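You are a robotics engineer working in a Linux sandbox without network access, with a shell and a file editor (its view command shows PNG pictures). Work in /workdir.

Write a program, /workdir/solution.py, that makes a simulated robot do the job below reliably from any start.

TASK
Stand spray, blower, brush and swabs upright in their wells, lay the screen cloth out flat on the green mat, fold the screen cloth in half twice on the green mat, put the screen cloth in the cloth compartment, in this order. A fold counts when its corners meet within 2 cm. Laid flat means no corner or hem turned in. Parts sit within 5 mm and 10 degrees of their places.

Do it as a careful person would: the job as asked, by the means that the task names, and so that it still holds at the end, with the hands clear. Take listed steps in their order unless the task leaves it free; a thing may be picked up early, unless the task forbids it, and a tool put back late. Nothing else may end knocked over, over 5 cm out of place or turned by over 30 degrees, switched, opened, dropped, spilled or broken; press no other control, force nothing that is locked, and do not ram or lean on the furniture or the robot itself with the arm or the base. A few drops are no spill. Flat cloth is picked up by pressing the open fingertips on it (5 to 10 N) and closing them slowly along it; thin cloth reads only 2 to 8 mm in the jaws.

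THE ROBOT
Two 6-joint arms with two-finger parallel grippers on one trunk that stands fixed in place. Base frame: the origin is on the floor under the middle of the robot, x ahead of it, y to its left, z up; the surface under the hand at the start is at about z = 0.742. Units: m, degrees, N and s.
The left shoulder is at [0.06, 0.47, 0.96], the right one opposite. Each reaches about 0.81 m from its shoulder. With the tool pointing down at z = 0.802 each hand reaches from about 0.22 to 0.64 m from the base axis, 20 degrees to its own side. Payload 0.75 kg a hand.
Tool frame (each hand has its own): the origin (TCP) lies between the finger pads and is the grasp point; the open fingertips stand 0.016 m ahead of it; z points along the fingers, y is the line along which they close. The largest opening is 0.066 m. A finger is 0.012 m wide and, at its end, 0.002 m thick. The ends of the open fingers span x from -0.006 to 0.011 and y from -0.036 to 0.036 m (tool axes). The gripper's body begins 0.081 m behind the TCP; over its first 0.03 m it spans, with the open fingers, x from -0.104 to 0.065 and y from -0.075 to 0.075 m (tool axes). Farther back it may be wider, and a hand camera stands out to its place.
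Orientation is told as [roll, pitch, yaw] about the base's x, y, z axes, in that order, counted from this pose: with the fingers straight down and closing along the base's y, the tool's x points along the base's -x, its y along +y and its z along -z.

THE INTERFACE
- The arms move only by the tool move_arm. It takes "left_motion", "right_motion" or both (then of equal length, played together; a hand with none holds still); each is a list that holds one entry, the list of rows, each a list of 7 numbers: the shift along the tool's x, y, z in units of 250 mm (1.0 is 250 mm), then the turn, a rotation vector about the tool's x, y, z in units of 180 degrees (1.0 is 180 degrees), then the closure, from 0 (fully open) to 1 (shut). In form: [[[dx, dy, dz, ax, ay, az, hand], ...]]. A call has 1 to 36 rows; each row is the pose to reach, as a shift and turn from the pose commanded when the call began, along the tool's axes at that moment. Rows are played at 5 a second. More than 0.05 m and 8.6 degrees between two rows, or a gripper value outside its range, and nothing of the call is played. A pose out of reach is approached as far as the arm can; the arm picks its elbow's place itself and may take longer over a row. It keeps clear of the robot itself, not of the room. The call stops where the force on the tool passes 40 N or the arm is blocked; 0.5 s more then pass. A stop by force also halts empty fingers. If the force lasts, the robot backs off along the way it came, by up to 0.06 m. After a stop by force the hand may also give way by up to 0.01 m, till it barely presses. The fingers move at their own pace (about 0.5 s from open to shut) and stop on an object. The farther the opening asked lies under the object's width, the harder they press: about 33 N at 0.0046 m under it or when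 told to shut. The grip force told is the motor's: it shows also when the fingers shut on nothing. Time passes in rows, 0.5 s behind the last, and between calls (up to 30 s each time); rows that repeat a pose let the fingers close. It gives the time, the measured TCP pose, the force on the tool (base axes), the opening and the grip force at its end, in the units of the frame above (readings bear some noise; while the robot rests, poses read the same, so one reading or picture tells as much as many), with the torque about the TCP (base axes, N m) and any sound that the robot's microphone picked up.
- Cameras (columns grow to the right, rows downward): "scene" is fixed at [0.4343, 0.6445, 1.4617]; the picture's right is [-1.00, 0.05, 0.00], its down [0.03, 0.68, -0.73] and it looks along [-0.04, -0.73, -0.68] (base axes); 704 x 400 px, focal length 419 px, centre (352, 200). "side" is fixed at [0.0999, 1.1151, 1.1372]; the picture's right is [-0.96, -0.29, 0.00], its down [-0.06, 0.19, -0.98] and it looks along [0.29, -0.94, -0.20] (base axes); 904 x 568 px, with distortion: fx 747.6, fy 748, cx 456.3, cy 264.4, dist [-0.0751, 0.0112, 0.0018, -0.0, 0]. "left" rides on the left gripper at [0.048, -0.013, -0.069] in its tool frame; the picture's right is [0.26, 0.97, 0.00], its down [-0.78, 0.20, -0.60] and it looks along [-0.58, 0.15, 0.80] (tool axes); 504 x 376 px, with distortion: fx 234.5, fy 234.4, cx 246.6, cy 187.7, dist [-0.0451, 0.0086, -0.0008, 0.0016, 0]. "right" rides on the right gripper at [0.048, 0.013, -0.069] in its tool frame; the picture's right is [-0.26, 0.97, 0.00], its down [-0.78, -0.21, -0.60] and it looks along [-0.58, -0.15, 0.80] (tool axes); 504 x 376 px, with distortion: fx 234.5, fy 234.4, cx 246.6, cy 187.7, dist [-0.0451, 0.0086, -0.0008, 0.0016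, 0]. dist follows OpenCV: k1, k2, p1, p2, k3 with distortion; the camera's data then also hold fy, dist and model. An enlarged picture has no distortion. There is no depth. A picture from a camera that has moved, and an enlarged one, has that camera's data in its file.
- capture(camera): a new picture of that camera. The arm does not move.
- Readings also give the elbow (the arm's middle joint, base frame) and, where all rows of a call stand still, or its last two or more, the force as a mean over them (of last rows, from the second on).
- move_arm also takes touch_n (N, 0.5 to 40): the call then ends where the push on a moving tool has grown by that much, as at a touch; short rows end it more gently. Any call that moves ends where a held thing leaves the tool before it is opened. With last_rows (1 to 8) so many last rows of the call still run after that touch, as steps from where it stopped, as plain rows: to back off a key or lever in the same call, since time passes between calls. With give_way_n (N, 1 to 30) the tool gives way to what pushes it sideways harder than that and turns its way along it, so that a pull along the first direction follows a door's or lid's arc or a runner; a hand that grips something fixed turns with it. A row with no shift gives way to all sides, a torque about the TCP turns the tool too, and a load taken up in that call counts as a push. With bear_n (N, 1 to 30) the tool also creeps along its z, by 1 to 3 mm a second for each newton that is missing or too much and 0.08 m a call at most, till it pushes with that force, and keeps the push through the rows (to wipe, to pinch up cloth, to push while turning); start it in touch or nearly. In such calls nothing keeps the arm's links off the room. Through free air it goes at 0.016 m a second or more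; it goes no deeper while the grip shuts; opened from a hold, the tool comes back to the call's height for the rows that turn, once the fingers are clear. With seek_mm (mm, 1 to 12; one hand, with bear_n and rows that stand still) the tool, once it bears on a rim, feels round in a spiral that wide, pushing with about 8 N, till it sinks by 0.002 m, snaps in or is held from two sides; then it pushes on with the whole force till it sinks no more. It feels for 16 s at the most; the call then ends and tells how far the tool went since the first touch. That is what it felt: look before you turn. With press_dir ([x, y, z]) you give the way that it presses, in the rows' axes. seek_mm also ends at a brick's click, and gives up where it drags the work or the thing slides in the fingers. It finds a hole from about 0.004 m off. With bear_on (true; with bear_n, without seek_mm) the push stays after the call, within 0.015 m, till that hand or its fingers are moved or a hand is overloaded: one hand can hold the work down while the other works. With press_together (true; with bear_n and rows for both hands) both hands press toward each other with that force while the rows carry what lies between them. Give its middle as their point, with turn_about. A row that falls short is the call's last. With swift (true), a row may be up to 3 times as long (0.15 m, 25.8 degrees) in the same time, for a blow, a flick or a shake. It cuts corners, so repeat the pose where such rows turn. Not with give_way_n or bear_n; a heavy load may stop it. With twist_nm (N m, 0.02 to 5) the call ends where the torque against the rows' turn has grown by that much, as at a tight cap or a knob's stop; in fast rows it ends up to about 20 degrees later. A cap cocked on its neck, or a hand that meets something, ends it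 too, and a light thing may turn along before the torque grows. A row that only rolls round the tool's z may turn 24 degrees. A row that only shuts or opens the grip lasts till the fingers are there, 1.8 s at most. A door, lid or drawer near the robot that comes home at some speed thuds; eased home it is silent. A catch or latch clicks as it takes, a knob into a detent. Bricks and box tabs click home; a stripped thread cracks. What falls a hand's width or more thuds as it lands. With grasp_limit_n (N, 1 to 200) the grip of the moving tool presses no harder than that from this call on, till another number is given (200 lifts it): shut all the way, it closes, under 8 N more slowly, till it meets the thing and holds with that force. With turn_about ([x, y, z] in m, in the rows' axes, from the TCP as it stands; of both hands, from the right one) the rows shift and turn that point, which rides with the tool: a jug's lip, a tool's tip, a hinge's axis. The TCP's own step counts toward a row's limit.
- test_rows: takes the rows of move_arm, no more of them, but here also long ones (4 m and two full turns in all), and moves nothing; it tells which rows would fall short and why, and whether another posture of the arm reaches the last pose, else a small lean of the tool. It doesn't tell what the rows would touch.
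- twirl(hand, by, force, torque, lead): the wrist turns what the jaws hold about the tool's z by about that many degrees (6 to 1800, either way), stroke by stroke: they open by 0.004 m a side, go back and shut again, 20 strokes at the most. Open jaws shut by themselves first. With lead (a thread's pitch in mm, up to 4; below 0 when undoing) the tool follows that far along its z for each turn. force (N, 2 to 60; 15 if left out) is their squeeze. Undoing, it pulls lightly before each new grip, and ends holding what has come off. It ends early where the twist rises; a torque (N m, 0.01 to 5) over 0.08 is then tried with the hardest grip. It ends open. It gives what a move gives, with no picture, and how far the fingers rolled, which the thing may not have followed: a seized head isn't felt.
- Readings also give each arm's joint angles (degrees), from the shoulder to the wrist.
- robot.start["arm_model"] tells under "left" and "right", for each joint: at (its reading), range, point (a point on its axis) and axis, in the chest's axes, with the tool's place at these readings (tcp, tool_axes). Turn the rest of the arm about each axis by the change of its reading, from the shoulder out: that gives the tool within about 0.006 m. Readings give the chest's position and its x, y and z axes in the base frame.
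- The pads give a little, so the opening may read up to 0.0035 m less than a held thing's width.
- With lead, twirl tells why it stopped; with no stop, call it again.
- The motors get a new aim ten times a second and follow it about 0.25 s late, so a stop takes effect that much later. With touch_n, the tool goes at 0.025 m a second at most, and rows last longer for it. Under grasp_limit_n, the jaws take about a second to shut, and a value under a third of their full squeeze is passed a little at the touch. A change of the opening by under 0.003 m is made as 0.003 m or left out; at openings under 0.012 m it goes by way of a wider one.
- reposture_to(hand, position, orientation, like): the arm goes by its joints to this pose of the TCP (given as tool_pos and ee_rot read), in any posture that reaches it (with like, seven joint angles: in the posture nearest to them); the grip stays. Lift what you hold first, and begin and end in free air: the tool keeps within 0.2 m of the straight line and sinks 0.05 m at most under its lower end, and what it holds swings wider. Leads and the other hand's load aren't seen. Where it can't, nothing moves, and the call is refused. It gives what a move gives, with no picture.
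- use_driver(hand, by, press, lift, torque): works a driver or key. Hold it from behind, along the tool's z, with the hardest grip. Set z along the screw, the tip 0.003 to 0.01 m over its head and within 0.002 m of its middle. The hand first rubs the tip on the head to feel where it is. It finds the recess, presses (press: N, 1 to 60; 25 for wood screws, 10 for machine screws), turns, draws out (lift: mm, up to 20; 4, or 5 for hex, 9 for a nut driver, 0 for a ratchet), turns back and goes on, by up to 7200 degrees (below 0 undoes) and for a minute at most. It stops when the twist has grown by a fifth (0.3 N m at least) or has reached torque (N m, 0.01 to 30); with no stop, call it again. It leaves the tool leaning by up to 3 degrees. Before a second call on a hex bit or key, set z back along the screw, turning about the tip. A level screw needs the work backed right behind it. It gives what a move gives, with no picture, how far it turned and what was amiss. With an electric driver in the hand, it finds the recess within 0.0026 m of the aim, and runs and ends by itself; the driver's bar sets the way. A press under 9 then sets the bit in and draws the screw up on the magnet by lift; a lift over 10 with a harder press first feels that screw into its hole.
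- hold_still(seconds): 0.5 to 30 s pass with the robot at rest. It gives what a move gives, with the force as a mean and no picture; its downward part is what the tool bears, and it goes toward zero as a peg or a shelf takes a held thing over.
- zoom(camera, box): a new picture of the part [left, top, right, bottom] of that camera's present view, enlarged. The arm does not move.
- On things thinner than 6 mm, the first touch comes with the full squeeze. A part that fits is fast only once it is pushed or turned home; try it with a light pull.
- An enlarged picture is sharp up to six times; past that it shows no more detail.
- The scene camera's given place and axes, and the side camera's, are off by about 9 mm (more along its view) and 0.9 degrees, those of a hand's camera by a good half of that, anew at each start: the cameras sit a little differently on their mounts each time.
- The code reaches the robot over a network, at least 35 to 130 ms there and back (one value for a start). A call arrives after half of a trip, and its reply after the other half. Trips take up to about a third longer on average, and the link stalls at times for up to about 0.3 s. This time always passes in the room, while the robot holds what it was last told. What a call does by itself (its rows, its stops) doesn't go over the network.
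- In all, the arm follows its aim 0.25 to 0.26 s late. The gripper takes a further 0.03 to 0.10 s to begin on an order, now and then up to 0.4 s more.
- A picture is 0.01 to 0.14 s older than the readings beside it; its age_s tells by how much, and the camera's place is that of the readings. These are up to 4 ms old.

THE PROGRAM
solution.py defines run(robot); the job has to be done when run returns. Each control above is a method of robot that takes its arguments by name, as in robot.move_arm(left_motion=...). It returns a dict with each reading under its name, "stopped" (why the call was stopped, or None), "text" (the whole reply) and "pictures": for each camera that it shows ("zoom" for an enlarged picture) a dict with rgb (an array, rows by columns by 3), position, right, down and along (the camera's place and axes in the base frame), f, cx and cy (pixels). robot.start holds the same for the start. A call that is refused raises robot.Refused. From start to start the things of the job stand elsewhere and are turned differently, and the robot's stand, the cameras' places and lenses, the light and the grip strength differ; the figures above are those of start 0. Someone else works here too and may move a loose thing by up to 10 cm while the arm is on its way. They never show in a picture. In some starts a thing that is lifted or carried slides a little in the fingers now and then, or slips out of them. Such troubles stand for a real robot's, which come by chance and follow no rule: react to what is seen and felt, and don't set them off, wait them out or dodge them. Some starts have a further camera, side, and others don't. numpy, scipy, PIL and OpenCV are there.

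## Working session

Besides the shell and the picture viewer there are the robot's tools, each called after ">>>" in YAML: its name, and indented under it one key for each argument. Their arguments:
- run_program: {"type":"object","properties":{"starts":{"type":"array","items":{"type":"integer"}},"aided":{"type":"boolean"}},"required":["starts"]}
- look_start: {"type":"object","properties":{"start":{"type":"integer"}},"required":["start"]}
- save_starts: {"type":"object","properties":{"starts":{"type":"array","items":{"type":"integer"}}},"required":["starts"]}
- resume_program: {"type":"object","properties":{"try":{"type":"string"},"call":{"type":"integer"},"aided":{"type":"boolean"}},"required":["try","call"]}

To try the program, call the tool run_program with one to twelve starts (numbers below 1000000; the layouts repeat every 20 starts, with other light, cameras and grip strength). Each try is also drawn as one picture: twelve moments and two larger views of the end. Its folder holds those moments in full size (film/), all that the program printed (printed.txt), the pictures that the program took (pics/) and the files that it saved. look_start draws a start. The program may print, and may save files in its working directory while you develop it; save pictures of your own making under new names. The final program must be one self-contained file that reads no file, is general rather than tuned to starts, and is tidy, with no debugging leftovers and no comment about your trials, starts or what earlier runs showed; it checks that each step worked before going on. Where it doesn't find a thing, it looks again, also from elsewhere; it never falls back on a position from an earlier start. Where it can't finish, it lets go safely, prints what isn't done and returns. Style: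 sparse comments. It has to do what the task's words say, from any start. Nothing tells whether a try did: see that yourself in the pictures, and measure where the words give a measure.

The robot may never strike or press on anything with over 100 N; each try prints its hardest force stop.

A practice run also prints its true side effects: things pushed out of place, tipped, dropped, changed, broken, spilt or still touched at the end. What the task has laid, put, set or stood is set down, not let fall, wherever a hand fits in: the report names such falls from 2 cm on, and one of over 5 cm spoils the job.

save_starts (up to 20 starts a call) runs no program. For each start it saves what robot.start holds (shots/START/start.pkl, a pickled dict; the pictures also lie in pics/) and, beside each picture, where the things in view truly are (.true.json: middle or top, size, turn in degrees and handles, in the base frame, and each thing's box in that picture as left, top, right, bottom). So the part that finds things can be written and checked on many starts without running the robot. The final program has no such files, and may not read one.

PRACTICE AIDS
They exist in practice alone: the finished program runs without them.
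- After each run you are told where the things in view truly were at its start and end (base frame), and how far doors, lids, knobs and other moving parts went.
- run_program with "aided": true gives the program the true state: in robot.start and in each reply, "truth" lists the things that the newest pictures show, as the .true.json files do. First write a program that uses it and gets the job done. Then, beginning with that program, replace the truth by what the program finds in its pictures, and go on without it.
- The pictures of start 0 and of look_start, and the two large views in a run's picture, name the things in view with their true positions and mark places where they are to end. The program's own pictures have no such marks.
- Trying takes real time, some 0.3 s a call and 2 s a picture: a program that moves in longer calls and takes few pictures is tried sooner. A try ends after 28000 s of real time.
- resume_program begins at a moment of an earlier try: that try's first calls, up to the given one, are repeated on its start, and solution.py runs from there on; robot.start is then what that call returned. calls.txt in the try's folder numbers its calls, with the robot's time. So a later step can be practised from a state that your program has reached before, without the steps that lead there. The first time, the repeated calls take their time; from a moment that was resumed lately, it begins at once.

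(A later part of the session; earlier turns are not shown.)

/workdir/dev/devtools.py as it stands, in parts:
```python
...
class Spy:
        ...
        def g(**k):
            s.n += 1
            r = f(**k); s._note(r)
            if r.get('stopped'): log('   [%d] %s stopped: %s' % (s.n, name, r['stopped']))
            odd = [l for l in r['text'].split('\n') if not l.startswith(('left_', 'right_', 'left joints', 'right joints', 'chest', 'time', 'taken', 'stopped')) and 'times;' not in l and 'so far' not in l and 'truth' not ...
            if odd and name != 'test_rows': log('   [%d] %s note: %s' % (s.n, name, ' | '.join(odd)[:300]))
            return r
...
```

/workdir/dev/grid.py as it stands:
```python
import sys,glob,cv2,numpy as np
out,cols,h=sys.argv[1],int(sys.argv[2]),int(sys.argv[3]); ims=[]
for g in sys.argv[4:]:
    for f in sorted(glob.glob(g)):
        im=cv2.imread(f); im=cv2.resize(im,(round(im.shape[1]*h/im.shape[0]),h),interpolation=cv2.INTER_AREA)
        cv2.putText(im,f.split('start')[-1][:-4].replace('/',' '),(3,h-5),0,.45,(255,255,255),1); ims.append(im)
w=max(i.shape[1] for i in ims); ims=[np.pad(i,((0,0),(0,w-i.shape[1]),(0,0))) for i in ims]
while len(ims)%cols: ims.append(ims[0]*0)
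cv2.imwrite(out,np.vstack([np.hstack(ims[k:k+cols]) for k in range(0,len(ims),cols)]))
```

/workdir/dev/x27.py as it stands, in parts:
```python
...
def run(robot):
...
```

>>> run_program:
  starts: [72,73,74,75,76,77,78,79,80,81,82,83]
  aided: true

```text
start 72: the program ran to its end; ended at 803 s after 424 calls; force stops 0; side effects: none; picture: runs/078_start72/film.png
truly, at the start (base frame, m): spray bottle middle [0.671, 0.18, 0.799], turned -5.0 degrees; air blower middle [0.531, 0.235, 0.802], turned -98.0 degrees; dust brush middle [0.54, 0.17, 0.795], turned -102.0 degrees; swab tube middle [0.41, 0.357, 0.784], turned 119.0 degrees; screen cloth middle [0.33, 0.152, 0.759], its own corners [[0.305, 0.256, 0.741], [0.335, 0.163, 0.741], [0.421, 0.034, 0.743], [0.272, 0.184, 0.772]], 20% lying open; green mat top [0.46, -0.12, 0.742], turned 90.0 degrees; cloth compartment top [0.386, -0.455, 0.744], turned -90.0 degrees; network plug middle [0.512, 0.421, 0.747], turned -90.0 degrees; network lead middle [0.376, 0.45, 0.743]; network plug middle [0.512, 0.479, 0.747], turned -90.0 degrees; kit case middle [0.42, -0.455, 0.754], turned -90.0 degrees
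truly, at the end (base frame, m): spray bottle middle [0.521, -0.38, 0.803], turned -46.0 degrees; air blower middle [0.522, -0.437, 0.806], turned -113.0 degrees; dust brush middle [0.52, -0.489, 0.799], turned -127.0 degrees; swab tube middle [0.52, -0.533, 0.788], turned 78.0 degrees; screen cloth middle [0.386, -0.457, 0.75], its own corners [[0.453, -0.385, 0.745], [0.428, -0.422, 0.745], [0.452, -0.386, 0.748], [0.446, -0.38, 0.745]], 26% lying open; green mat top [0.46, -0.12, 0.742], turned 90.0 degrees; cloth compartment top [0.386, -0.455, 0.744], turned -90.0 degrees; network lead middle [0.376, 0.45, 0.743]; kit case middle [0.42, -0.455, 0.754], turned -90.0 degrees; network plug middle [0.512, 0.479, 0.747], turned -90.0 degrees; network plug middle [0.512, 0.421, 0.747], turned -90.0 degrees

start 73: the program ran to its end; ended at 1201 s after 651 calls; force stops 0; side effects: none; picture: runs/078_start73/film.png
truly, at the start (base frame, m): spray bottle middle [0.575, 0.367, 0.799], turned -174.0 degrees; air blower middle [0.569, 0.264, 0.802], turned -134.0 degrees; dust brush middle [0.537, 0.126, 0.795], turned -93.0 degrees; swab tube middle [0.357, 0.33, 0.784], turned -75.0 degrees; screen cloth middle [0.361, 0.106, 0.761], its own corners [[0.341, 0.214, 0.741], [0.358, 0.12, 0.741], [0.45, -0.003, 0.743], [0.335, 0.171, 0.793]], 21% lying open; green mat top [0.46, -0.12, 0.742], turned 90.0 degrees; cloth compartment top [0.386, -0.455, 0.744], turned -90.0 degrees; sound lead middle [0.376, 0.575, 0.743]; video plug middle [0.511, 0.671, 0.746], turned -90.0 degrees; sound plug middle [0.513, 0.604, 0.745], turned -90.0 degrees; sound plug middle [0.513, 0.546, 0.745], turned -90.0 degrees; network lead middle [0.376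, 0.45, 0.743]
truly, at the end (base frame, m): spray bottle middle [0.522, -0.379, 0.803], turned 167.0 degrees; air blower middle [0.523, -0.436, 0.806], turned -142.0 degrees; dust brush middle [0.522, -0.488, 0.799], turned -93.0 degrees; swab tube middle [0.523, -0.532, 0.788], turned -35.0 degrees; screen cloth middle [0.448, -0.102, 0.745], its own corners [[0.535, 0.044, 0.744], [0.303, 0.038, 0.748], [0.314, -0.257, 0.744], [0.551, -0.232, 0.743]], 85% lying open; green mat top [0.46, -0.12, 0.742], turned 90.0 degrees; cloth compartment top [0.386, -0.455, 0.744], turned -90.0 degrees; sound lead middle [0.376, 0.575, 0.743]; network lead middle [0.376, 0.45, 0.743]; kit case middle [0.42, -0.455, 0.754], turned -90.0 degrees; sound plug middle [0.513, 0.546, 0.745], turned -90.0 degrees; network plug middle [0.512, 0.479, 0.747], turned -90.0 degrees; network plug middle [0.512, 0.421, 0.747], turned -90.0 degrees

start 74: the program ran to its end; ended at 904 s after 489 calls; force stops 0; side effects: none; picture: runs/078_start74/film.png
truly, at the start (base frame, m): spray bottle middle [0.664, 0.144, 0.799], turned 74.0 degrees; air blower middle [0.469, 0.325, 0.802], turned -145.0 degrees; dust brush middle [0.489, 0.15, 0.795], turned -56.0 degrees; swab tube middle [0.438, 0.175, 0.784], turned -56.0 degrees; screen cloth middle [0.331, 0.176, 0.759], its own corners [[0.341, 0.301, 0.744], [0.317, 0.18, 0.741], [0.399, 0.112, 0.748], [0.268, 0.196, 0.741]], 23% lying open; green mat top [0.46, -0.12, 0.742], turned 90.0 degrees; cloth compartment top [0.386, -0.455, 0.744], turned -90.0 degrees; kit case middle [0.42, -0.455, 0.754], turned -90.0 degrees
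truly, at the end (base frame, m): spray bottle middle [0.522, -0.381, 0.803], turned 46.0 degrees; air blower middle [0.521, -0.437, 0.806], turned -179.0 degrees; dust brush middle [0.52, -0.49, 0.799], turned -80.0 degrees; swab tube middle [0.522, -0.533, 0.788], turned -74.0 degrees; screen cloth middle [0.384, -0.458, 0.752], its own corners [[0.453, -0.405, 0.751], [0.423, -0.39, 0.745], [0.454, -0.398, 0.747], [0.444, -0.382, 0.749]], 24% lying open; green mat top [0.46, -0.12, 0.742], turned 90.0 degrees; cloth compartment top [0.386, -0.455, 0.744], turned -90.0 degrees; network lead middle [0.376, 0.45, 0.743]; kit case middle [0.42, -0.455, 0.754], turned -90.0 degrees; network plug middle [0.512, 0.421, 0.747], turned -90.0 degrees

start 75: the program ran to its end; ended at 1382 s after 713 calls; force stops 0; side effects: none; picture: runs/078_start75/film.png
truly, at the start (base frame, m): spray bottle middle [0.433, 0.233, 0.799], turned 138.0 degrees; air blower middle [0.629, 0.347, 0.802], turned 127.0 degrees; dust brush middle [0.517, 0.131, 0.795], turned -98.0 degrees; swab tube middle [0.541, 0.343, 0.784], turned 27.0 degrees; screen cloth middle [0.365, 0.125, 0.759], its own corners [[0.348, 0.235, 0.742], [0.363, 0.142, 0.741], [0.458, 0.031, 0.743], [0.301, 0.158, 0.77]], 20% lying open; green mat top [0.46, -0.12, 0.742], turned 90.0 degrees; cloth compartment top [0.386, -0.455, 0.744], turned -90.0 degrees; sound lead middle [0.376, 0.575, 0.743]; video plug middle [0.511, 0.671, 0.746], turned -90.0 degrees; sound plug middle [0.513, 0.546, 0.745], turned -90.0 degrees; network lead middle [0.376, 0.45, 0.743]; network plug middle [0.512, 0.479, 0.747], turned -90.0 degrees
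truly, at the end (base frame, m): spray bottle middle [0.522, -0.381, 0.803], turned 111.0 degrees; air blower middle [0.522, -0.438, 0.806], turned 24.0 degrees; dust brush middle [0.521, -0.49, 0.799], turned -93.0 degrees; swab tube middle [0.521, -0.533, 0.788], turned -14.0 degrees; screen cloth middle [0.438, -0.104, 0.747], its own corners [[0.323, -0.211, 0.743], [0.531, -0.227, 0.749], [0.508, 0.013, 0.754], [0.33, 0.062, 0.743]], 79% lying open; green mat top [0.46, -0.12, 0.742], turned 90.0 degrees; cloth compartment top [0.386, -0.455, 0.744], turned -90.0 degrees; sound lead middle [0.376, 0.575, 0.743]; network lead middle [0.376, 0.45, 0.743]; kit case middle [0.42, -0.455, 0.754], turned -90.0 degrees; sound plug middle [0.513, 0.546, 0.745], turned -90.0 degrees; network plug middle [0.512, 0.479, 0.747], turned -90.0 degrees; network plug middle [0.512, 0.421, 0.747], turned -90.0 degrees

start 76: the program ran to its end; ended at 1143 s after 597 calls; force stops 0; side effects: none; picture: runs/078_start76/film.png
truly, at the start (base frame, m): spray bottle middle [0.736, 0.25, 0.799], turned -87.0 degrees; air blower middle [0.589, 0.171, 0.802], turned 60.0 degrees; dust brush middle [0.507, 0.137, 0.795], turned -65.0 degrees; swab tube middle [0.471, 0.218, 0.784], turned 90.0 degrees; screen cloth middle [0.407, 0.225, 0.757], its own corners [[0.377, 0.339, 0.741], [0.376, 0.222, 0.741], [0.498, 0.144, 0.764], [0.323, 0.224, 0.741]], 26% lying open; green mat top [0.46, -0.12, 0.742], turned 90.0 degrees; cloth compartment top [0.386, -0.455, 0.744], turned -90.0 degrees; sound lead middle [0.376, 0.575, 0.743]; video plug middle [0.511, 0.671, 0.746], turned -90.0 degrees; sound plug middle [0.513, 0.604, 0.745], turned -90.0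 degrees; sound plug middle [0.513, 0.546, 0.745], turned -90.0 degrees; kit case middle [0.42, -0.455, 0.754], turned -90.0 degrees; network lead middle [0.376, 0.45, 0.743]; network plug middle [0.512, 0.479, 0.747], turned -90.0 degrees; network plug middle [0.512, 0.421, 0.747], turned -90.0 degrees
truly, at the end (base frame, m): spray bottle middle [0.521, -0.38, 0.803], turned -99.0 degrees; air blower middle [0.522, -0.439, 0.806], turned 94.0 degrees; dust brush middle [0.52, -0.489, 0.799], turned -89.0 degrees; swab tube middle [0.523, -0.533, 0.788], turned 3.0 degrees; screen cloth middle [0.423, -0.101, 0.744], its own corners [[0.559, -0.258, 0.743], [0.572, 0.034, 0.752], [0.282, 0.055, 0.746], [0.279, -0.241, 0.743]], 97% lying open; green mat top [0.46, -0.12, 0.742], turned 90.0 degrees; cloth compartment top [0.386, -0.455, 0.744], turned -90.0 degrees; sound lead middle [0.376, 0.575, 0.743]; network lead middle [0.376, 0.45, 0.743]; kit case middle [0.42, -0.455, 0.754], turned -90.0 degrees; sound plug middle [0.513, 0.546, 0.745], turned -90.0 degrees; network plug middle [0.512, 0.479, 0.747], turned -90.0 degrees; sound plug middle [0.513, 0.604, 0.745], turned -90.0 degrees; network plug middle [0.512, 0.421, 0.747], turned -90.0 degrees; video plug middle [0.511, 0.671, 0.746], turned -90.0 degrees

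start 77: the program ran to its end; ended at 1104 s after 601 calls; force stops 0; side effects: none; picture: runs/078_start77/film.png
truly, at the start (base frame, m): spray bottle middle [0.646, 0.205, 0.799], turned -66.0 degrees; air blower middle [0.552, 0.247, 0.802], turned -117.0 degrees; dust brush middle [0.5, 0.131, 0.795], turned -88.0 degrees; swab tube middle [0.588, 0.377, 0.784], turned 38.0 degrees; screen cloth middle [0.372, 0.136, 0.764], its own corners [[0.331, 0.237, 0.741], [0.36, 0.126, 0.741], [0.465, 0.096, 0.748], [0.306, 0.131, 0.741]], 18% lying open; green mat top [0.46, -0.12, 0.742], turned 90.0 degrees; cloth compartment top [0.386, -0.455, 0.744], turned -90.0 degrees; network plug middle [0.512, 0.421, 0.747], turned -90.0 degrees; network lead middle [0.376, 0.45, 0.743]; network plug middle [0.512, 0.479, 0.747], turned -90.0 degrees; sound plug middle [0.513, 0.546, 0.745], turned -90.0 degrees; sound lead middle [0.376, 0.575, 0.743]
truly, at the end (base frame, m): spray bottle middle [0.522, -0.379, 0.803], turned -134.0 degrees; air blower middle [0.52, -0.436, 0.806], turned -148.0 degrees; dust brush middle [0.52, -0.488, 0.799], turned -106.0 degrees; swab tube middle [0.52, -0.533, 0.788], turned -53.0 degrees; screen cloth middle [0.387, -0.456, 0.75], its own corners [[0.455, -0.383, 0.745], [0.45, -0.384, 0.755], [0.455, -0.387, 0.752], [0.436, -0.417, 0.745]], 26% lying open; green mat top [0.46, -0.12, 0.742], turned 90.0 degrees; cloth compartment top [0.386, -0.455, 0.744], turned -90.0 degrees; sound lead middle [0.376, 0.575, 0.743]; network lead middle [0.376, 0.45, 0.743]; kit case middle [0.42, -0.455, 0.754], turned -90.0 degrees; sound plug middle [0.513, 0.546, 0.745], turned -90.0 degrees; network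 plug middle [0.512, 0.479, 0.747], turned -90.0 degrees; sound plug middle [0.513, 0.604, 0.745], turned -90.0 degrees; network plug middle [0.512, 0.421, 0.747], turned -90.0 degrees

start 78: the program ran to its end; ended at 696 s after 344 calls; force stops 0; side effects: none; picture: runs/078_start78/film.png
truly, at the start (base frame, m): spray bottle middle [0.699, 0.271, 0.799], turned -153.0 degrees; air blower middle [0.529, 0.188, 0.802], turned -11.0 degrees; dust brush middle [0.552, 0.114, 0.795], turned -79.0 degrees; swab tube middle [0.496, 0.313, 0.784], turned 0.0 degrees; screen cloth middle [0.332, 0.182, 0.76], its own corners [[0.331, 0.285, 0.741], [0.341, 0.195, 0.741], [0.42, 0.075, 0.743], [0.243, 0.207, 0.751]], 21% lying open; green mat top [0.46, -0.12, 0.742], turned 90.0 degrees; cloth compartment top [0.386, -0.455, 0.744], turned -90.0 degrees; network lead middle [0.376, 0.45, 0.743]; network plug middle [0.512, 0.421, 0.747], turned -90.0 degrees
truly, at the end (base frame, m): spray bottle middle [0.523, -0.381, 0.803], turned 121.0 degrees; air blower middle [0.52, -0.438, 0.806], turned -36.0 degrees; dust brush middle [0.343, -0.025, 0.753], turned -120.0 degrees; swab tube middle [0.496, 0.313, 0.784], turned 0.0 degrees; screen cloth middle [0.332, 0.182, 0.76], its own corners [[0.331, 0.285, 0.741], [0.341, 0.195, 0.741], [0.42, 0.075, 0.743], [0.243, 0.207, 0.751]], 21% lying open; green mat top [0.46, -0.12, 0.742], turned 90.0 degrees; cloth compartment top [0.386, -0.455, 0.744], turned -90.0 degrees; network lead middle [0.376, 0.45, 0.743]; kit case middle [0.42, -0.455, 0.754], turned -90.0 degrees; network plug middle [0.512, 0.479, 0.747], turned -90.0 degrees; network plug middle [0.512, 0.421, 0.747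], turned -90.0 degrees

start 79: the program ran to its end; ended at 1253 s after 678 calls; force stops 0; side effects: none; picture: runs/078_start79/film.png
truly, at the start (base frame, m): spray bottle middle [0.516, 0.181, 0.799], turned 151.0 degrees; air blower middle [0.65, 0.25, 0.802], turned -174.0 degrees; dust brush middle [0.444, 0.136, 0.795], turned -90.0 degrees; swab tube middle [0.66, 0.358, 0.784], turned 71.0 degrees; screen cloth middle [0.344, 0.152, 0.761], its own corners [[0.354, 0.266, 0.745], [0.329, 0.149, 0.741], [0.426, 0.042, 0.746], [0.322, 0.211, 0.768]], 19% lying open; green mat top [0.46, -0.12, 0.742], turned 90.0 degrees; cloth compartment top [0.386, -0.455, 0.744], turned -90.0 degrees; sound lead middle [0.376, 0.575, 0.743]; video plug middle [0.511, 0.671, 0.746], turned -90.0 degrees; sound plug middle [0.513, 0.546, 0.745], turned -90.0 degrees; network lead middle [0.376, 0.45, 0.743]; network plug middle [0.512, 0.479, 0.747], turned -90.0 degrees; network plug middle [0.512, 0.421, 0.747], turned -90.0 degrees; kit case middle [0.42, -0.455, 0.754], turned -90.0 degrees
truly, at the end (base frame, m): spray bottle middle [0.523, -0.378, 0.803], turned 139.0 degrees; air blower middle [0.52, -0.435, 0.806], turned 151.0 degrees; dust brush middle [0.52, -0.488, 0.799], turned -62.0 degrees; swab tube middle [0.52, -0.531, 0.788], turned 8.0 degrees; screen cloth middle [0.446, -0.089, 0.745], its own corners [[0.301, 0.053, 0.743], [0.536, 0.036, 0.744], [0.518, -0.231, 0.746], [0.316, -0.238, 0.75]], 84% lying open; green mat top [0.46, -0.12, 0.742], turned 90.0 degrees; cloth compartment top [0.386, -0.455, 0.744], turned -90.0 degrees; sound lead middle [0.376, 0.575, 0.743]; network lead middle [0.376, 0.45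, 0.743]; kit case middle [0.42, -0.455, 0.754], turned -90.0 degrees; sound plug middle [0.513, 0.546, 0.745], turned -90.0 degrees; network plug middle [0.512, 0.479, 0.747], turned -90.0 degrees; network plug middle [0.512, 0.421, 0.747], turned -90.0 degrees

start 80: the program ran to its end; ended at 1157 s after 629 calls; force stops 0; side effects: none; picture: runs/078_start80/film.png
truly, at the start (base frame, m): spray bottle middle [0.667, 0.201, 0.799], turned -78.0 degrees; air blower middle [0.616, 0.315, 0.802], turned 141.0 degrees; dust brush middle [0.564, 0.133, 0.795], turned -72.0 degrees; swab tube middle [0.46, 0.172, 0.784], turned -87.0 degrees; screen cloth middle [0.347, 0.143, 0.762], its own corners [[0.318, 0.245, 0.741], [0.346, 0.139, 0.741], [0.427, 0.106, 0.752], [0.297, 0.167, 0.741]], 21% lying open; green mat top [0.46, -0.12, 0.742], turned 90.0 degrees; cloth compartment top [0.386, -0.455, 0.744], turned -90.0 degrees; sound lead middle [0.376, 0.575, 0.743]; video plug middle [0.51, 0.671, 0.746], turned -90.0 degrees; sound plug middle [0.513, 0.604, 0.745], turned -90.0 degrees; sound plug middle [0.513, 0.546, 0.745], turned -90.0 degrees; network lead middle [0.376, 0.45, 0.743]; network plug middle [0.512, 0.479, 0.747], turned -90.0 degrees
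truly, at the end (base frame, m): spray bottle middle [0.521, -0.379, 0.803], turned -109.0 degrees; air blower middle [0.523, -0.436, 0.806], turned 100.0 degrees; dust brush middle [0.52, -0.488, 0.799], turned -65.0 degrees; swab tube middle [0.522, -0.532, 0.788], turned -77.0 degrees; screen cloth middle [0.401, -0.128, 0.751], its own corners [[0.455, -0.074, 0.743], [0.452, -0.06, 0.759], [0.462, -0.049, 0.745], [0.458, -0.061, 0.743]], 23% lying open; green mat top [0.46, -0.12, 0.742], turned 90.0 degrees; cloth compartment top [0.386, -0.455, 0.744], turned -90.0 degrees; sound lead middle [0.376, 0.575, 0.743]; network lead middle [0.376, 0.45, 0.743]; kit case middle [0.42, -0.455, 0.754], turned -90.0 degrees; sound plug middle [0.513, 0.546, 0.745], turned -90.0 degrees; network plug middle [0.512, 0.479, 0.747], turned -90.0 degrees; sound plug middle [0.513, 0.604, 0.745], turned -90.0 degrees; network plug middle [0.512, 0.421, 0.747], turned -90.0 degrees; video plug middle [0.51, 0.671, 0.746], turned -90.0 degrees

start 81: the program ran to its end; ended at 1211 s after 635 calls; force stops 0; side effects: none; picture: runs/078_start81/film.png
truly, at the start (base frame, m): spray bottle middle [0.466, 0.31, 0.799], turned -100.0 degrees; air blower middle [0.622, 0.128, 0.802], turned -150.0 degrees; dust brush middle [0.497, 0.107, 0.795], turned -90.0 degrees; swab tube middle [0.604, 0.2, 0.784], turned 38.0 degrees; screen cloth middle [0.379, 0.17, 0.76], its own corners [[0.34, 0.275, 0.741], [0.375, 0.176, 0.741], [0.485, 0.111, 0.741], [0.295, 0.143, 0.741]], 23% lying open; green mat top [0.46, -0.17, 0.742], turned 90.0 degrees; cloth compartment top [0.386, -0.505, 0.744], turned -90.0 degrees; kit case middle [0.42, -0.505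, 0.754], turned -90.0 degrees; sound lead middle [0.376, 0.525, 0.743]; video plug middle [0.511, 0.621, 0.746], turned -90.0 degrees; sound plug middle [0.513, 0.554, 0.745], turned -90.0 degrees; sound plug middle [0.513, 0.496, 0.745], turned -90.0 degrees
truly, at the end (base frame, m): spray bottle middle [0.521, -0.43, 0.803], turned -141.0 degrees; air blower middle [0.522, -0.488, 0.806], turned 170.0 degrees; dust brush middle [0.52, -0.54, 0.799], turned -110.0 degrees; swab tube middle [0.521, -0.584, 0.788], turned 9.0 degrees; screen cloth middle [0.421, -0.144, 0.746], its own corners [[0.565, -0.004, 0.751], [0.555, -0.297, 0.743], [0.286, -0.282, 0.743], [0.281, -0.013, 0.746]], 89% lying open; green mat top [0.46, -0.17, 0.742], turned 90.0 degrees; cloth compartment top [0.386, -0.505, 0.744], turned -90.0 degrees; sound lead middle [0.376, 0.525, 0.743]; kit case middle [0.42, -0.505, 0.754], turned -90.0 degrees; network lead middle [0.376, 0.4, 0.743]; sound plug middle [0.513, 0.554, 0.745], turned -90.0 degrees; sound plug middle [0.513, 0.496, 0.745], turned -90.0 degrees; video plug middle [0.511, 0.621, 0.746], turned -90.0 degrees; network plug middle [0.512, 0.429, 0.747], turned -90.0 degrees; network plug middle [0.512, 0.371, 0.747], turned -90.0 degrees

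start 82: the program ran to its end; ended at 1252 s after 666 calls; force stops 0; side effects: none; picture: runs/078_start82/film.png
truly, at the start (base frame, m): spray bottle middle [0.622, 0.301, 0.799], turned -46.0 degrees; air blower middle [0.555, 0.181, 0.802], turned -169.0 degrees; dust brush middle [0.467, 0.151, 0.795], turned -76.0 degrees; swab tube middle [0.473, 0.258, 0.784], turned -111.0 degrees; screen cloth middle [0.406, 0.124, 0.761], its own corners [[0.362, 0.216, 0.741], [0.391, 0.118, 0.741], [0.504, 0.02, 0.743], [0.357, 0.138, 0.741]], 22% lying open; green mat top [0.46, -0.12, 0.742], turned 90.0 degrees; cloth compartment top [0.386, -0.455, 0.744], turned -90.0 degrees; network lead middle [0.376, 0.45, 0.743]; network plug middle [0.512, 0.421, 0.747], turned -90.0 degrees; network plug middle [0.512, 0.479, 0.747], turned -90.0 degrees; kit case middle [0.42, -0.455, 0.754], turned -90.0 degrees; sound lead middle [0.376, 0.575, 0.743]; sound plug middle [0.513, 0.546, 0.745], turned -90.0 degrees
truly, at the end (base frame, m): spray bottle middle [0.523, -0.38, 0.803], turned -61.0 degrees; air blower middle [0.522, -0.436, 0.806], turned -137.0 degrees; dust brush middle [0.522, -0.489, 0.799], turned -143.0 degrees; swab tube middle [0.521, -0.534, 0.788], turned -142.0 degrees; screen cloth middle [0.373, 0.163, 0.754], its own corners [[0.408, 0.075, 0.743], [0.357, 0.261, 0.741], [0.396, 0.192, 0.741], [0.405, 0.017, 0.743]], 37% lying open; green mat top [0.46, -0.12, 0.742], turned 90.0 degrees; cloth compartment top [0.386, -0.455, 0.744], turned -90.0 degrees; sound lead middle [0.376, 0.575, 0.743]; network lead middle [0.376, 0.45, 0.743]; kit case middle [0.42, -0.455, 0.754], turned -90.0 degrees; sound plug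 middle [0.513, 0.546, 0.745], turned -90.0 degrees; network plug middle [0.512, 0.479, 0.747], turned -90.0 degrees; sound plug middle [0.513, 0.604, 0.745], turned -90.0 degrees; network plug middle [0.512, 0.421, 0.747], turned -90.0 degrees

start 83: the program ran to its end; ended at 757 s after 393 calls; force stops 0; side effects: none; picture: runs/078_start83/film.png
truly, at the start (base frame, m): spray bottle middle [0.587, 0.405, 0.799], turned 30.0 degrees; air blower middle [0.556, 0.25, 0.802], turned 142.0 degrees; dust brush middle [0.546, 0.136, 0.795], turned -71.0 degrees; swab tube middle [0.594, 0.329, 0.784], turned -126.0 degrees; screen cloth middle [0.371, 0.139, 0.762], its own corners [[0.394, 0.254, 0.744], [0.358, 0.152, 0.741], [0.444, 0.033, 0.743], [0.347, 0.194, 0.773]], 19% lying open; green mat top [0.46, -0.12, 0.742], turned 90.0 degrees; cloth compartment top [0.386, -0.455, 0.744], turned -90.0 degrees; sound lead middle [0.376, 0.575, 0.743]; video plug middle [0.51, 0.671, 0.746], turned -90.0 degrees; sound plug middle [0.513, 0.604, 0.745], turned -90.0 degrees; sound plug middle [0.513, 0.546, 0.745], turned -90.0 degrees; network lead middle [0.376, 0.45, 0.743]
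truly, at the end (base frame, m): spray bottle middle [0.522, -0.379, 0.803], turned -109.0 degrees; air blower middle [0.521, -0.436, 0.806], turned 120.0 degrees; dust brush middle [0.521, -0.489, 0.799], turned -100.0 degrees; swab tube middle [0.522, -0.533, 0.788], turned -167.0 degrees; screen cloth middle [0.384, -0.455, 0.752], its own corners [[0.448, -0.383, 0.753], [0.426, -0.396, 0.745], [0.455, -0.387, 0.745], [0.44, -0.379, 0.754]], 26% lying open; green mat top [0.46, -0.12, 0.742], turned 90.0 degrees; cloth compartment top [0.386, -0.455, 0.744], turned -90.0 degrees; sound lead middle [0.376, 0.575, 0.743]; network lead middle [0.376, 0.45, 0.743]; kit case middle [0.42, -0.455, 0.754], turned -90.0 degrees; sound plug middle [0.513, 0.546, 0.745], turned -90.0 degrees; network plug middle [0.512, 0.479, 0.747], turned -90.0 degrees; sound plug middle [0.513, 0.604, 0.745], turned -90.0 degrees; network plug middle [0.512, 0.421, 0.747], turned -90.0 degrees; video plug middle [0.51, 0.671, 0.746], turned -90.0 degrees
```

```bash
cd /workdir; python3 dev/sm.py runs/078_*; grep -h '^hanging' runs/078_*/log.txt | tr '\n' ';'
```

```text
72 .2 D p4.8 .39 D p2 .48 W348 p2 .49 p2 .79 p2/2 
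   n45 c345 .98 F[1,-8,-10,1]z[1,16,1,2] m8,7 p2/2 
   n47 c371 .51 STRIP 6,21 p3.3 
   n50 c404 .27 PK55 [[13,7,7],[-18,-36,3],[2,15,10],[2,16,4]] 
   n56 c423 .26 PK45 [[8,8,3],[-17,-29,3],[7,7,6],[1,13,3]] The kit is packed.
73 .21 D p4.5 .32 D p2 .47 W332 p2 .63 p2 .84 p2/2 
   n48 c349 .98 F[0,-3,2,0]z[1,1,1,1] m3,5 p2/2 
   n50 c378 .51 STRIP 4,10 p3 
   n53 c412 .27 PK28 [[8,2,1],[-4,6,15],[-6,9,14],[3,-17,7]] .28 .28 D p0 p0 p0 LOST:draw_out>pinch .28 D p2 .37 W335 p2 .5 p2 .62 p4.0/2.2 .76 p2/2 .74 p2/2 
   n72 c628 .92 F[-5,-43,2,-1]z[1,5,2,6] p2/2 Stopped: the cloth cou
74 .23 D p2 .38 D p2 .41 W303 .38 W283 .39 D p3.2 .42 D p2 .39 W295 .46 W319 p2 .58 p2 .76 p2/2 
   n50 c406 .98 F[0,-5,0,1]z[7,5,1,5] m9,4 p2/2 
   n52 c435 .5 STRIP 7,12 p3.2 
   n55 c469 .27 PK31 [[2,4,13],[-7,-21,1],[6,6,4],[-1,10,3]] 
   n61 c488 .24 PK34 [[10,-11,9],[-21,4,3],[11,-4,5],[1,12,7]] The kit is packed.
75 .2 D p8.5 .39 D p2 .39 W359 p2 .6 p2 .58 D p2 .48 D p2 .44 W349 p2 .54 p2 .53 D p2 .43 W365 p2 .56 p2 .55 D p2 .42 W357 p1 .59 p2 .55 D p2 .39 D p2 .35 D p2 .3 W296 .31 W291 .31 D p2 .38 D p2 .42 W340 p2 .58 p2 .76 p2/2 Stopped: the cloth cou
76 .26 D p3 .35 D p3.3 .43 W351 p2 .56 p2 .62 p0/2 p2 .72 p2/2 .73 p3/2 .75 p2.4/3.0 .73 p4.5/2.4 .74 p2/2 .72 p2/2 .77 p2/3 .72 p2/2 .85 p2/2 Stopped: the cloth cou
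77 .18 D p3.6 .35 D p3 .49 D p2 .46 W344 p2 .5 p1 .57 p2/2 .48 D p3 .35 D p2 .35 D p2 .45 W332 p2 .5 p2 .77 p2/2 
   n55 c509 .99 F[-1,0,1,-7]z[3,1,1,1] m7,9 p2/2 
   n57 c538 .5 STRIP 8,10 p3 .26 
   n66 c600 .26 PK38 [[6,10,3],[1,9,13],[6,6,10],[-13,-24,3]] The kit is packed.
78 ! LOST:check_grip ! LOST:check_grip ! LOST:check_grip ! LOST:check_grip ! LOST:check_grip ! LOST:check_grip ! LOST:check_grip ! LOST:check_grip ! LOST:check_grip ! LOST:check_grip Stopped: the brush cou
79 .19 D p2 .37 D p3.1 .4 W322 p2 .55 p2 .57 D p2 .43 D p3 .42 W361 p2 .61 p2 .61 D p2 .44 D p6.3 .37 W296 .38 W304 .38 D p3.4 .33 D p2 .33 W329 p3.2 .61 p2 .74 p2/3 
   n65 c596 .96 F[-1,-22,-40,-5]z[1,21,9,9] m15,18 p2/2 
   n67 c627 .89 F[-2,-62,-33,-3]z[1,21,8,11] p1/2 .84 p2/2 Stopped: the cloth cou
80 .21 D p3.2 .33 D p2 .46 W360 p3 .51 p2 .6 p2/2 .79 p2/3 .8 p2/2 .8 p2/2 
   n51 c446 .86 F[-6,-23,-79,-1]z[1,12,1,1] p2/2 
   n53 c475 .91 F[-69,-13,-8,2]z[1,14,1,2] p2/2 
   n55 c509 .97 F[2,-7,-27,3]z[1,13,1,1] p2/3 
   n57 c536 .86 F[-76,-11,-45,3]z[1,1,1,1] p2/2 
   n59 c568 1.0 F[2,-7,-6,2]z[1,13,1,1] m4,6 p2/2 
   n61 c597 .51 STRIP 8,18 p3.5 Stopped: the cloth cou
81 .23 D p2 .4 W351 p2 .37 p2 .4 D p4.1 .31 D p3.2 .51 D p2 .44 D p2 .47 W328 p2 .47 p0 p2 .57 p1/2 
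   n52 c440 .97 F[-6,-1,-4,-3]z[1,3,7,1] m12,9 p2/2 
   n54 c467 .87 F[-61,-12,-30,-3]z[5,1,9,1] p2/2 
   n56 c498 1.0 F[0,0,-4,2]z[1,4,10,1] m7,7 p2/2 
   n58 c525 .51 STRIP 2,6 p2 
   n59 c543 .47 STRIP 2,6 D p2 .41 W348 p2 .56 p2 .81 p2/2 Stopped: the cloth cou
82 .22 D p2 .34 D p2 .43 W364 p2 .49 p9.7 .41 D p2 .46 D p2 .43 D p2 .35 W324 p3.0 .38 p2 .31 D p0 p0 p0 LOST:draw_out>pinch .31 D p0 p3 .4 D p2 .32 D p3 .44 D p2 .26 W230 .34 W317 p2 .5 p2 .65 D p2 .37 W273 .42 W290 .42 D p2 Stopped: the cloth cou
83 .19 D p2 .35 W357 p2 .47 p2 .79 p2/2 
   n44 c307 1.0 F[-1,-2,1,2]z[4,5,1,1] m4,4 p2/2 
   n46 c333 .51 STRIP 9,9 p3 
   n49 c374 .29 PK45 [[-7,14,13],[1,-28,1],[14,-2,2],[-7,15,7]] 
   n55 c392 .26 PK30 [[6,3,11],[-16,-10,3],[13,-1,3],[-2,7,12]] The kit is packed.
hanging 0.253 true 0.26 18195;hanging 0.342 true 0.35 24979;hanging 0.21 true 0.208 20906;hanging 0.342 true 0.352 25344;hanging 0.406 true 0.32 19238;hanging 0.302 true 0.312 22579;hanging 0.411 true 0.326 29262;hanging 0.386 true 0.327 25605;hanging 0.22 true 0.226 22559;hanging 0.367 true 0.331 28199;hanging 0.409 true 0.329 32145;hanging 0.29 true 0.301 21112;hanging 0.385 true 0.341 31318;hanging 0.308 true 0.308 17709;hanging 0.39 true 0.338 35248;hanging 0.337 true 0.346 25791;hanging 0.33 true 0.324 22513;hanging 0.311 true 0.324 19600;hanging 0.295 true 0.291 26647;hanging 0.406 true 0.346 30795;hanging 0.41 true 0.344 28148;hanging 0.296 true 0.303 18151;hanging 0.351 true 0.313 26549;hanging 0.251 true 0.264 15853;hanging 0.332 true 0.34 19204;hanging 0.214 true 0.223 22337;hanging 0.324 true 0.338 26800;hanging 0.362 true 0.334 25610;hanging 0.246 true 0.244 20184;hanging 0.269 true 0.282 24542;hanging 0.336 true 0.309 24273;hanging 0.26 true 0.259 6164;hanging 0.367 true 0.315 17501;hanging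 0.326 true 0.335 34975;hanging 0.331 true 0.329 11138;hanging 0.324 true 0.336 34046;hanging 0.38 true 0.321 34751;hanging 0.389 true 0.326 29196;hanging 0.275 true 0.257 5446;hanging 0.4 true 0.373 30074;hanging 0.263 true 0.276 27864;hanging 0.332 true 0.343 27258;hanging 0.333 true 0.338 26946;hanging 0.23 true 0.229 25925;hanging 0.318 true 0.328 23844;hanging 0.328 true 0.341 28804;hanging 0.377 true 0.293 34963;hanging 0.331 true 0.333 29610;hanging 0.221 true 0.228 18968;hanging 0.332 true 0.342 19865;hanging 0.308 true 0.312 20702;hanging 0.319 true 0.328 24398;hanging 0.405 true 0.307 21692;hanging 0.315 true 0.327 19021;hanging 0.306 true 0.305 18634;hanging 0.319 true 0.324 18037;hanging 0.4 true 0.319 31043;hanging 0.403 true 0.323 25807;hanging 0.403 true 0.271 27851;hanging 0.414 true 0.302 25763;hanging 0.294 true 0.297 33976;hanging 0.341 true 0.334 17983;
```

```bash
cd /workdir; for s in 72 73 74 77 80 83; do echo == $s; grep -E '_ridge|_doubled|clasped|_lifted|STRIP|PACKET|^off' runs/078_start$s/log.txt | cut -c1-230; done; python3 - <<'E'
import glob,re,subprocess
fs=[]
for s in (72,73,74,77,83):
    d='runs/078_start%d/'%s; r=glob.glob(d+'n*_ridge.png')[0]; n=int(re.search(r'/n(\d+)_',r)[1])
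    fs+=[r]+[f for k in (1,2,3) for f in glob.glob(d+'n%02d_*.png'%(n+k))]
subprocess.run(['python3','dev/grid.py','tmp/g.png','4','260']+fs)
E
```

```text
== 72
n47_look c 371 t 699.9 w 1438 [[0.429, -0.244, 0.743], [0.431, -0.233, 0.761], [0.512, 0.038, 0.744], [0.507, 0.042, 0.743]] 0.51 STRIP [5, -4, 1]=6 [2, 11, 18]=21 [0.066, 0.0657] ('area 0.494', [0.148, 0.3])
n48_ridge c 388 t 734.6 w 1555 [[0.413, -0.211, 0.743], [0.413, -0.199, 0.76], [0.464, 0.018, 0.744], [0.463, 0.022, 0.743]] 0.36  [0.0033, 0.0495] 
clasped 0.003
n49_doubled c 395 t 748.6 w 1644 [[0.482, -0.12, 0.799], [0.469, -0.14, 0.818], [0.474, -0.07, 0.799], [0.478, -0.082, 0.794]] 0.08  [0.0252, 0.003] 
n50_look c 404 t 763.2 w 1706 [[0.473, -0.08, 0.749], [0.442, -0.123, 0.745], [0.462, -0.072, 0.752], [0.462, -0.071, 0.746]] 0.27 PACKET max 55 [[13, 7, 7], [-18, -36, 3], [2, 15, 10], [2, 16, 4]] top 19 [0.066, 0.066] ('area 0.2
clasped 0.0042
n51_lifted c 415 t 784.2 w 1759 [[0.457, -0.155, 0.778], [0.441, -0.18, 0.809], [0.454, -0.14, 0.784], [0.445, -0.154, 0.774]] 0.09 PACKET max 48 [[8, 2, 36], [-8, -23, 67], [5, 17, 42], [-4, 3, 32]] top 188 [0.066, 0.0039] 
n56_stowed c 423 t 797.4 w 1809 [[0.453, -0.385, 0.745], [0.428, -0.422, 0.745], [0.452, -0.386, 0.748], [0.446, -0.38, 0.745]] 0.26 PACKET max 45 [[8, 8, 3], [-17, -29, 3], [7, 7, 6], [1, 13, 3]] top 22 [0.066, 0.0657] ('area 0.2
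off [ 0.001 -0.002] 1.7012963655170523 (np.float64(0.006492549834704375), np.float64(0.008951697714405767))
== 73
n50_look c 378 t 671.4 w 1380 [[0.428, -0.246, 0.743], [0.501, 0.036, 0.752], [0.51, 0.038, 0.757], [0.432, -0.245, 0.743]] 0.51 STRIP [4, 1, 0]=4 [9, 2, 5]=10 [0.066, 0.0655] ('area 0.505', [0.15, 0.301])
n51_ridge c 396 t 702.2 w 1480 [[0.404, -0.218, 0.743], [0.459, 0.019, 0.752], [0.464, 0.021, 0.756], [0.407, -0.216, 0.743]] 0.39  [0.0027, 0.0495] 
clasped 0.003
n52_doubled c 403 t 716.5 w 1547 [[0.477, -0.119, 0.781], [0.468, -0.071, 0.786], [0.467, -0.067, 0.789], [0.473, -0.126, 0.796]] 0.08 PACKET max 59 [[6, -23, 39], [-3, 25, 44], [-4, 29, 47], [2, -30, 54]] top 193 [0.0248, 0.003] 
n53_look c 412 t 732.1 w 1611 [[0.462, -0.062, 0.743], [0.45, -0.058, 0.757], [0.448, -0.055, 0.756], [0.457, -0.081, 0.749]] 0.27 PACKET max 28 [[8, 2, 1], [-4, 6, 15], [-6, 9, 14], [3, -17, 7]] top 22 [0.0655, 0.066] ('area 0.26
clasped 0.009
n54_lifted c 423 t 753.2 w 1667 [[0.445, -0.134, 0.743], [0.429, -0.124, 0.755], [0.447, -0.137, 0.795], [0.437, -0.2, 0.789]] 0.13  [0.0655, 0.0088] 
off [-0.005  0.039] 6.242586080397857 (np.float64(0.076793349778053), np.float64(0.028186964988787398))
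== 74
n52_look c 435 t 788.8 w 1704 [[0.505, 0.035, 0.752], [0.434, -0.245, 0.749], [0.429, -0.244, 0.743], [0.506, 0.043, 0.743]] 0.5 STRIP [5, -1, 6]=7 [-1, -8, 9]=12 [0.0659, 0.0659] ('area 0.492', [0.148, 0.3])
n53_ridge c 452 t 824.1 w 1836 [[0.456, 0.022, 0.752], [0.411, -0.215, 0.749], [0.409, -0.217, 0.743], [0.456, 0.029, 0.743]] 0.38  [0.0032, 0.05] 
clasped 0.003
n54_doubled c 460 t 840.1 w 1916 [[0.483, -0.073, 0.8], [0.469, -0.133, 0.798], [0.478, -0.109, 0.787], [0.478, -0.076, 0.787]] 0.07 PACKET max 61 [[6, 25, 58], [-8, -35, 56], [1, -11, 45], [1, 22, 45]] top 195 [0.0251, 0.003] 
n55_look c 469 t 854.7 w 1975 [[0.463, -0.072, 0.755], [0.455, -0.096, 0.743], [0.467, -0.069, 0.746], [0.461, -0.065, 0.745]] 0.27 PACKET max 31 [[2, 4, 13], [-7, -21, 1], [6, 6, 4], [-1, 10, 3]] top 17 [0.0659, 0.0659] ('area 0.
clasped 0.0081
n56_lifted c 480 t 884.9 w 2068 [[0.454, -0.158, 0.799], [0.413, -0.176, 0.785], [0.441, -0.182, 0.775], [0.447, -0.16, 0.776]] 0.09 PACKET max 46 [[15, 11, 57], [-26, -7, 43], [2, -13, 33], [8, 9, 34]] top 192 [0.0659, 0.0027] 
n61_stowed c 488 t 897.7 w 2113 [[0.453, -0.405, 0.751], [0.423, -0.39, 0.745], [0.454, -0.398, 0.747], [0.444, -0.382, 0.749]] 0.24 PACKET max 34 [[10, -11, 9], [-21, 4, 3], [11, -4, 5], [1, 12, 7]] top 31 [0.0659, 0.0659] ('area
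off [-0.003 -0.003] 1.0279355648365538 (np.float64(0.028558009325588107), np.float64(0.018651989084054375))
== 77
n57_look c 538 t 986.2 w 2385 [[0.425, -0.246, 0.743], [0.5, 0.039, 0.752], [0.508, 0.038, 0.755], [0.431, -0.238, 0.743]] 0.5 STRIP [8, -1, 3]=8 [6, 8, 0]=10 [0.066, 0.066] ('area 0.488', [0.147, 0.299])
n58_ridge c 561 t 1024.4 w 2485 [[0.407, -0.218, 0.743], [0.462, 0.023, 0.752], [0.465, 0.023, 0.754], [0.412, -0.21, 0.743]] 0.39  [0.0027, 0.0498] 
clasped 0.003
n59_doubled c 568 t 1047.1 w 2564 [[0.472, -0.12, 0.785], [0.475, -0.07, 0.79], [0.471, -0.063, 0.792], [0.471, -0.127, 0.804]] 0.07 PACKET max 65 [[0, -25, 43], [3, 25, 48], [-1, 32, 50], [-1, -32, 62]] top 195 [0.0255, 0.003] 
clasped 0.0072
n61_lifted c 589 t 1083.1 w 2639 [[0.451, -0.147, 0.775], [0.455, -0.12, 0.784], [0.457, -0.113, 0.79], [0.44, -0.17, 0.797]] 0.09 PACKET max 59 [[0, -9, 33], [4, 18, 42], [6, 25, 48], [-11, -32, 55]] top 191 [0.0654, 0.0042] 
n66_stowed c 600 t 1101.4 w 2681 [[0.455, -0.383, 0.745], [0.45, -0.384, 0.755], [0.455, -0.387, 0.752], [0.436, -0.417, 0.745]] 0.26 PACKET max 38 [[6, 10, 3], [1, 9, 13], [6, 6, 10], [-13, -24, 3]] top 21 [0.0654, 0.066] ('area 
off [ 0.001 -0.005] 0.009384857228994292 (np.float64(0.004938029039722264), np.float64(0.00860897653707117))
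== 80
n61_look c 597 t 1088.0 w 2693 [[0.437, -0.246, 0.743], [0.499, 0.035, 0.756], [0.509, 0.043, 0.743], [0.429, -0.243, 0.743]] 0.51 STRIP [-8, 3, 0]=8 [-10, -8, 13]=18 [0.0661, 0.0661] ('area 0.501', [0.147, 0.301])
n62_ridge c 616 t 1124.9 w 2847 [[0.407, -0.221, 0.744], [0.462, 0.027, 0.756], [0.474, 0.038, 0.743], [0.404, -0.222, 0.743]] 0.42  [0.0035, 0.0499] 
clasped 0.0029
n63_doubled c 623 t 1143.5 w 2991 [[0.464, -0.131, 0.786], [0.475, -0.083, 0.792], [0.47, -0.105, 0.775], [0.453, -0.124, 0.774]] 0.09 PACKET max 49 [[-2, -20, 44], [9, 28, 50], [4, 6, 33], [-13, -13, 32]] top 187 [0.0252, 0.0029]
== 83
n46_look c 333 t 638.5 w 1242 [[0.51, 0.041, 0.749], [0.435, -0.242, 0.747], [0.427, -0.243, 0.743], [0.501, 0.043, 0.747]] 0.51 STRIP [8, 1, 4]=9 [9, -2, 2]=9 [0.066, 0.066] ('area 0.500', [0.149, 0.3])
n47_ridge c 358 t 679.0 w 1362 [[0.469, 0.021, 0.748], [0.407, -0.21, 0.748], [0.403, -0.214, 0.743], [0.465, 0.024, 0.747]] 0.37  [0.0029, 0.0499] 
clasped 0.0034
n48_doubled c 365 t 698.2 w 1442 [[0.464, -0.066, 0.786], [0.473, -0.128, 0.806], [0.475, -0.119, 0.791], [0.46, -0.068, 0.782]] 0.07 PACKET max 65 [[-4, 29, 44], [5, -33, 64], [7, -24, 49], [-8, 27, 40]] top 193 [0.0247, 0.0034] 
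n49_look c 374 t 713.3 w 1505 [[0.454, -0.059, 0.755], [0.462, -0.102, 0.743], [0.475, -0.075, 0.744], [0.454, -0.058, 0.749]] 0.29 PACKET max 45 [[-7, 14, 13], [1, -28, 1], [14, -2, 2], [-7, 15, 7]] top 20 [0.0655, 0.066] ('area 
clasped 0.0068
n50_lifted c 384 t 738.5 w 1581 [[0.45, -0.141, 0.786], [0.423, -0.18, 0.791], [0.435, -0.172, 0.777], [0.442, -0.132, 0.78]] 0.09 PACKET max 52 [[13, 15, 44], [-15, -24, 49], [-3, -16, 35], [5, 24, 38]] top 193 [0.0655, 0.0065] 
n55_stowed c 392 t 751.3 w 1637 [[0.448, -0.383, 0.753], [0.426, -0.396, 0.745], [0.455, -0.387, 0.745], [0.44, -0.379, 0.754]] 0.26 PACKET max 30 [[6, 3, 11], [-16, -10, 3], [13, -1, 3], [-2, 7, 12]] top 29 [0.0655, 0.0655] ('are
off [-0.006 -0.005] 3.750185778046472 (np.float64(0.010028294293578432), np.float64(0.010666917349308292))
```

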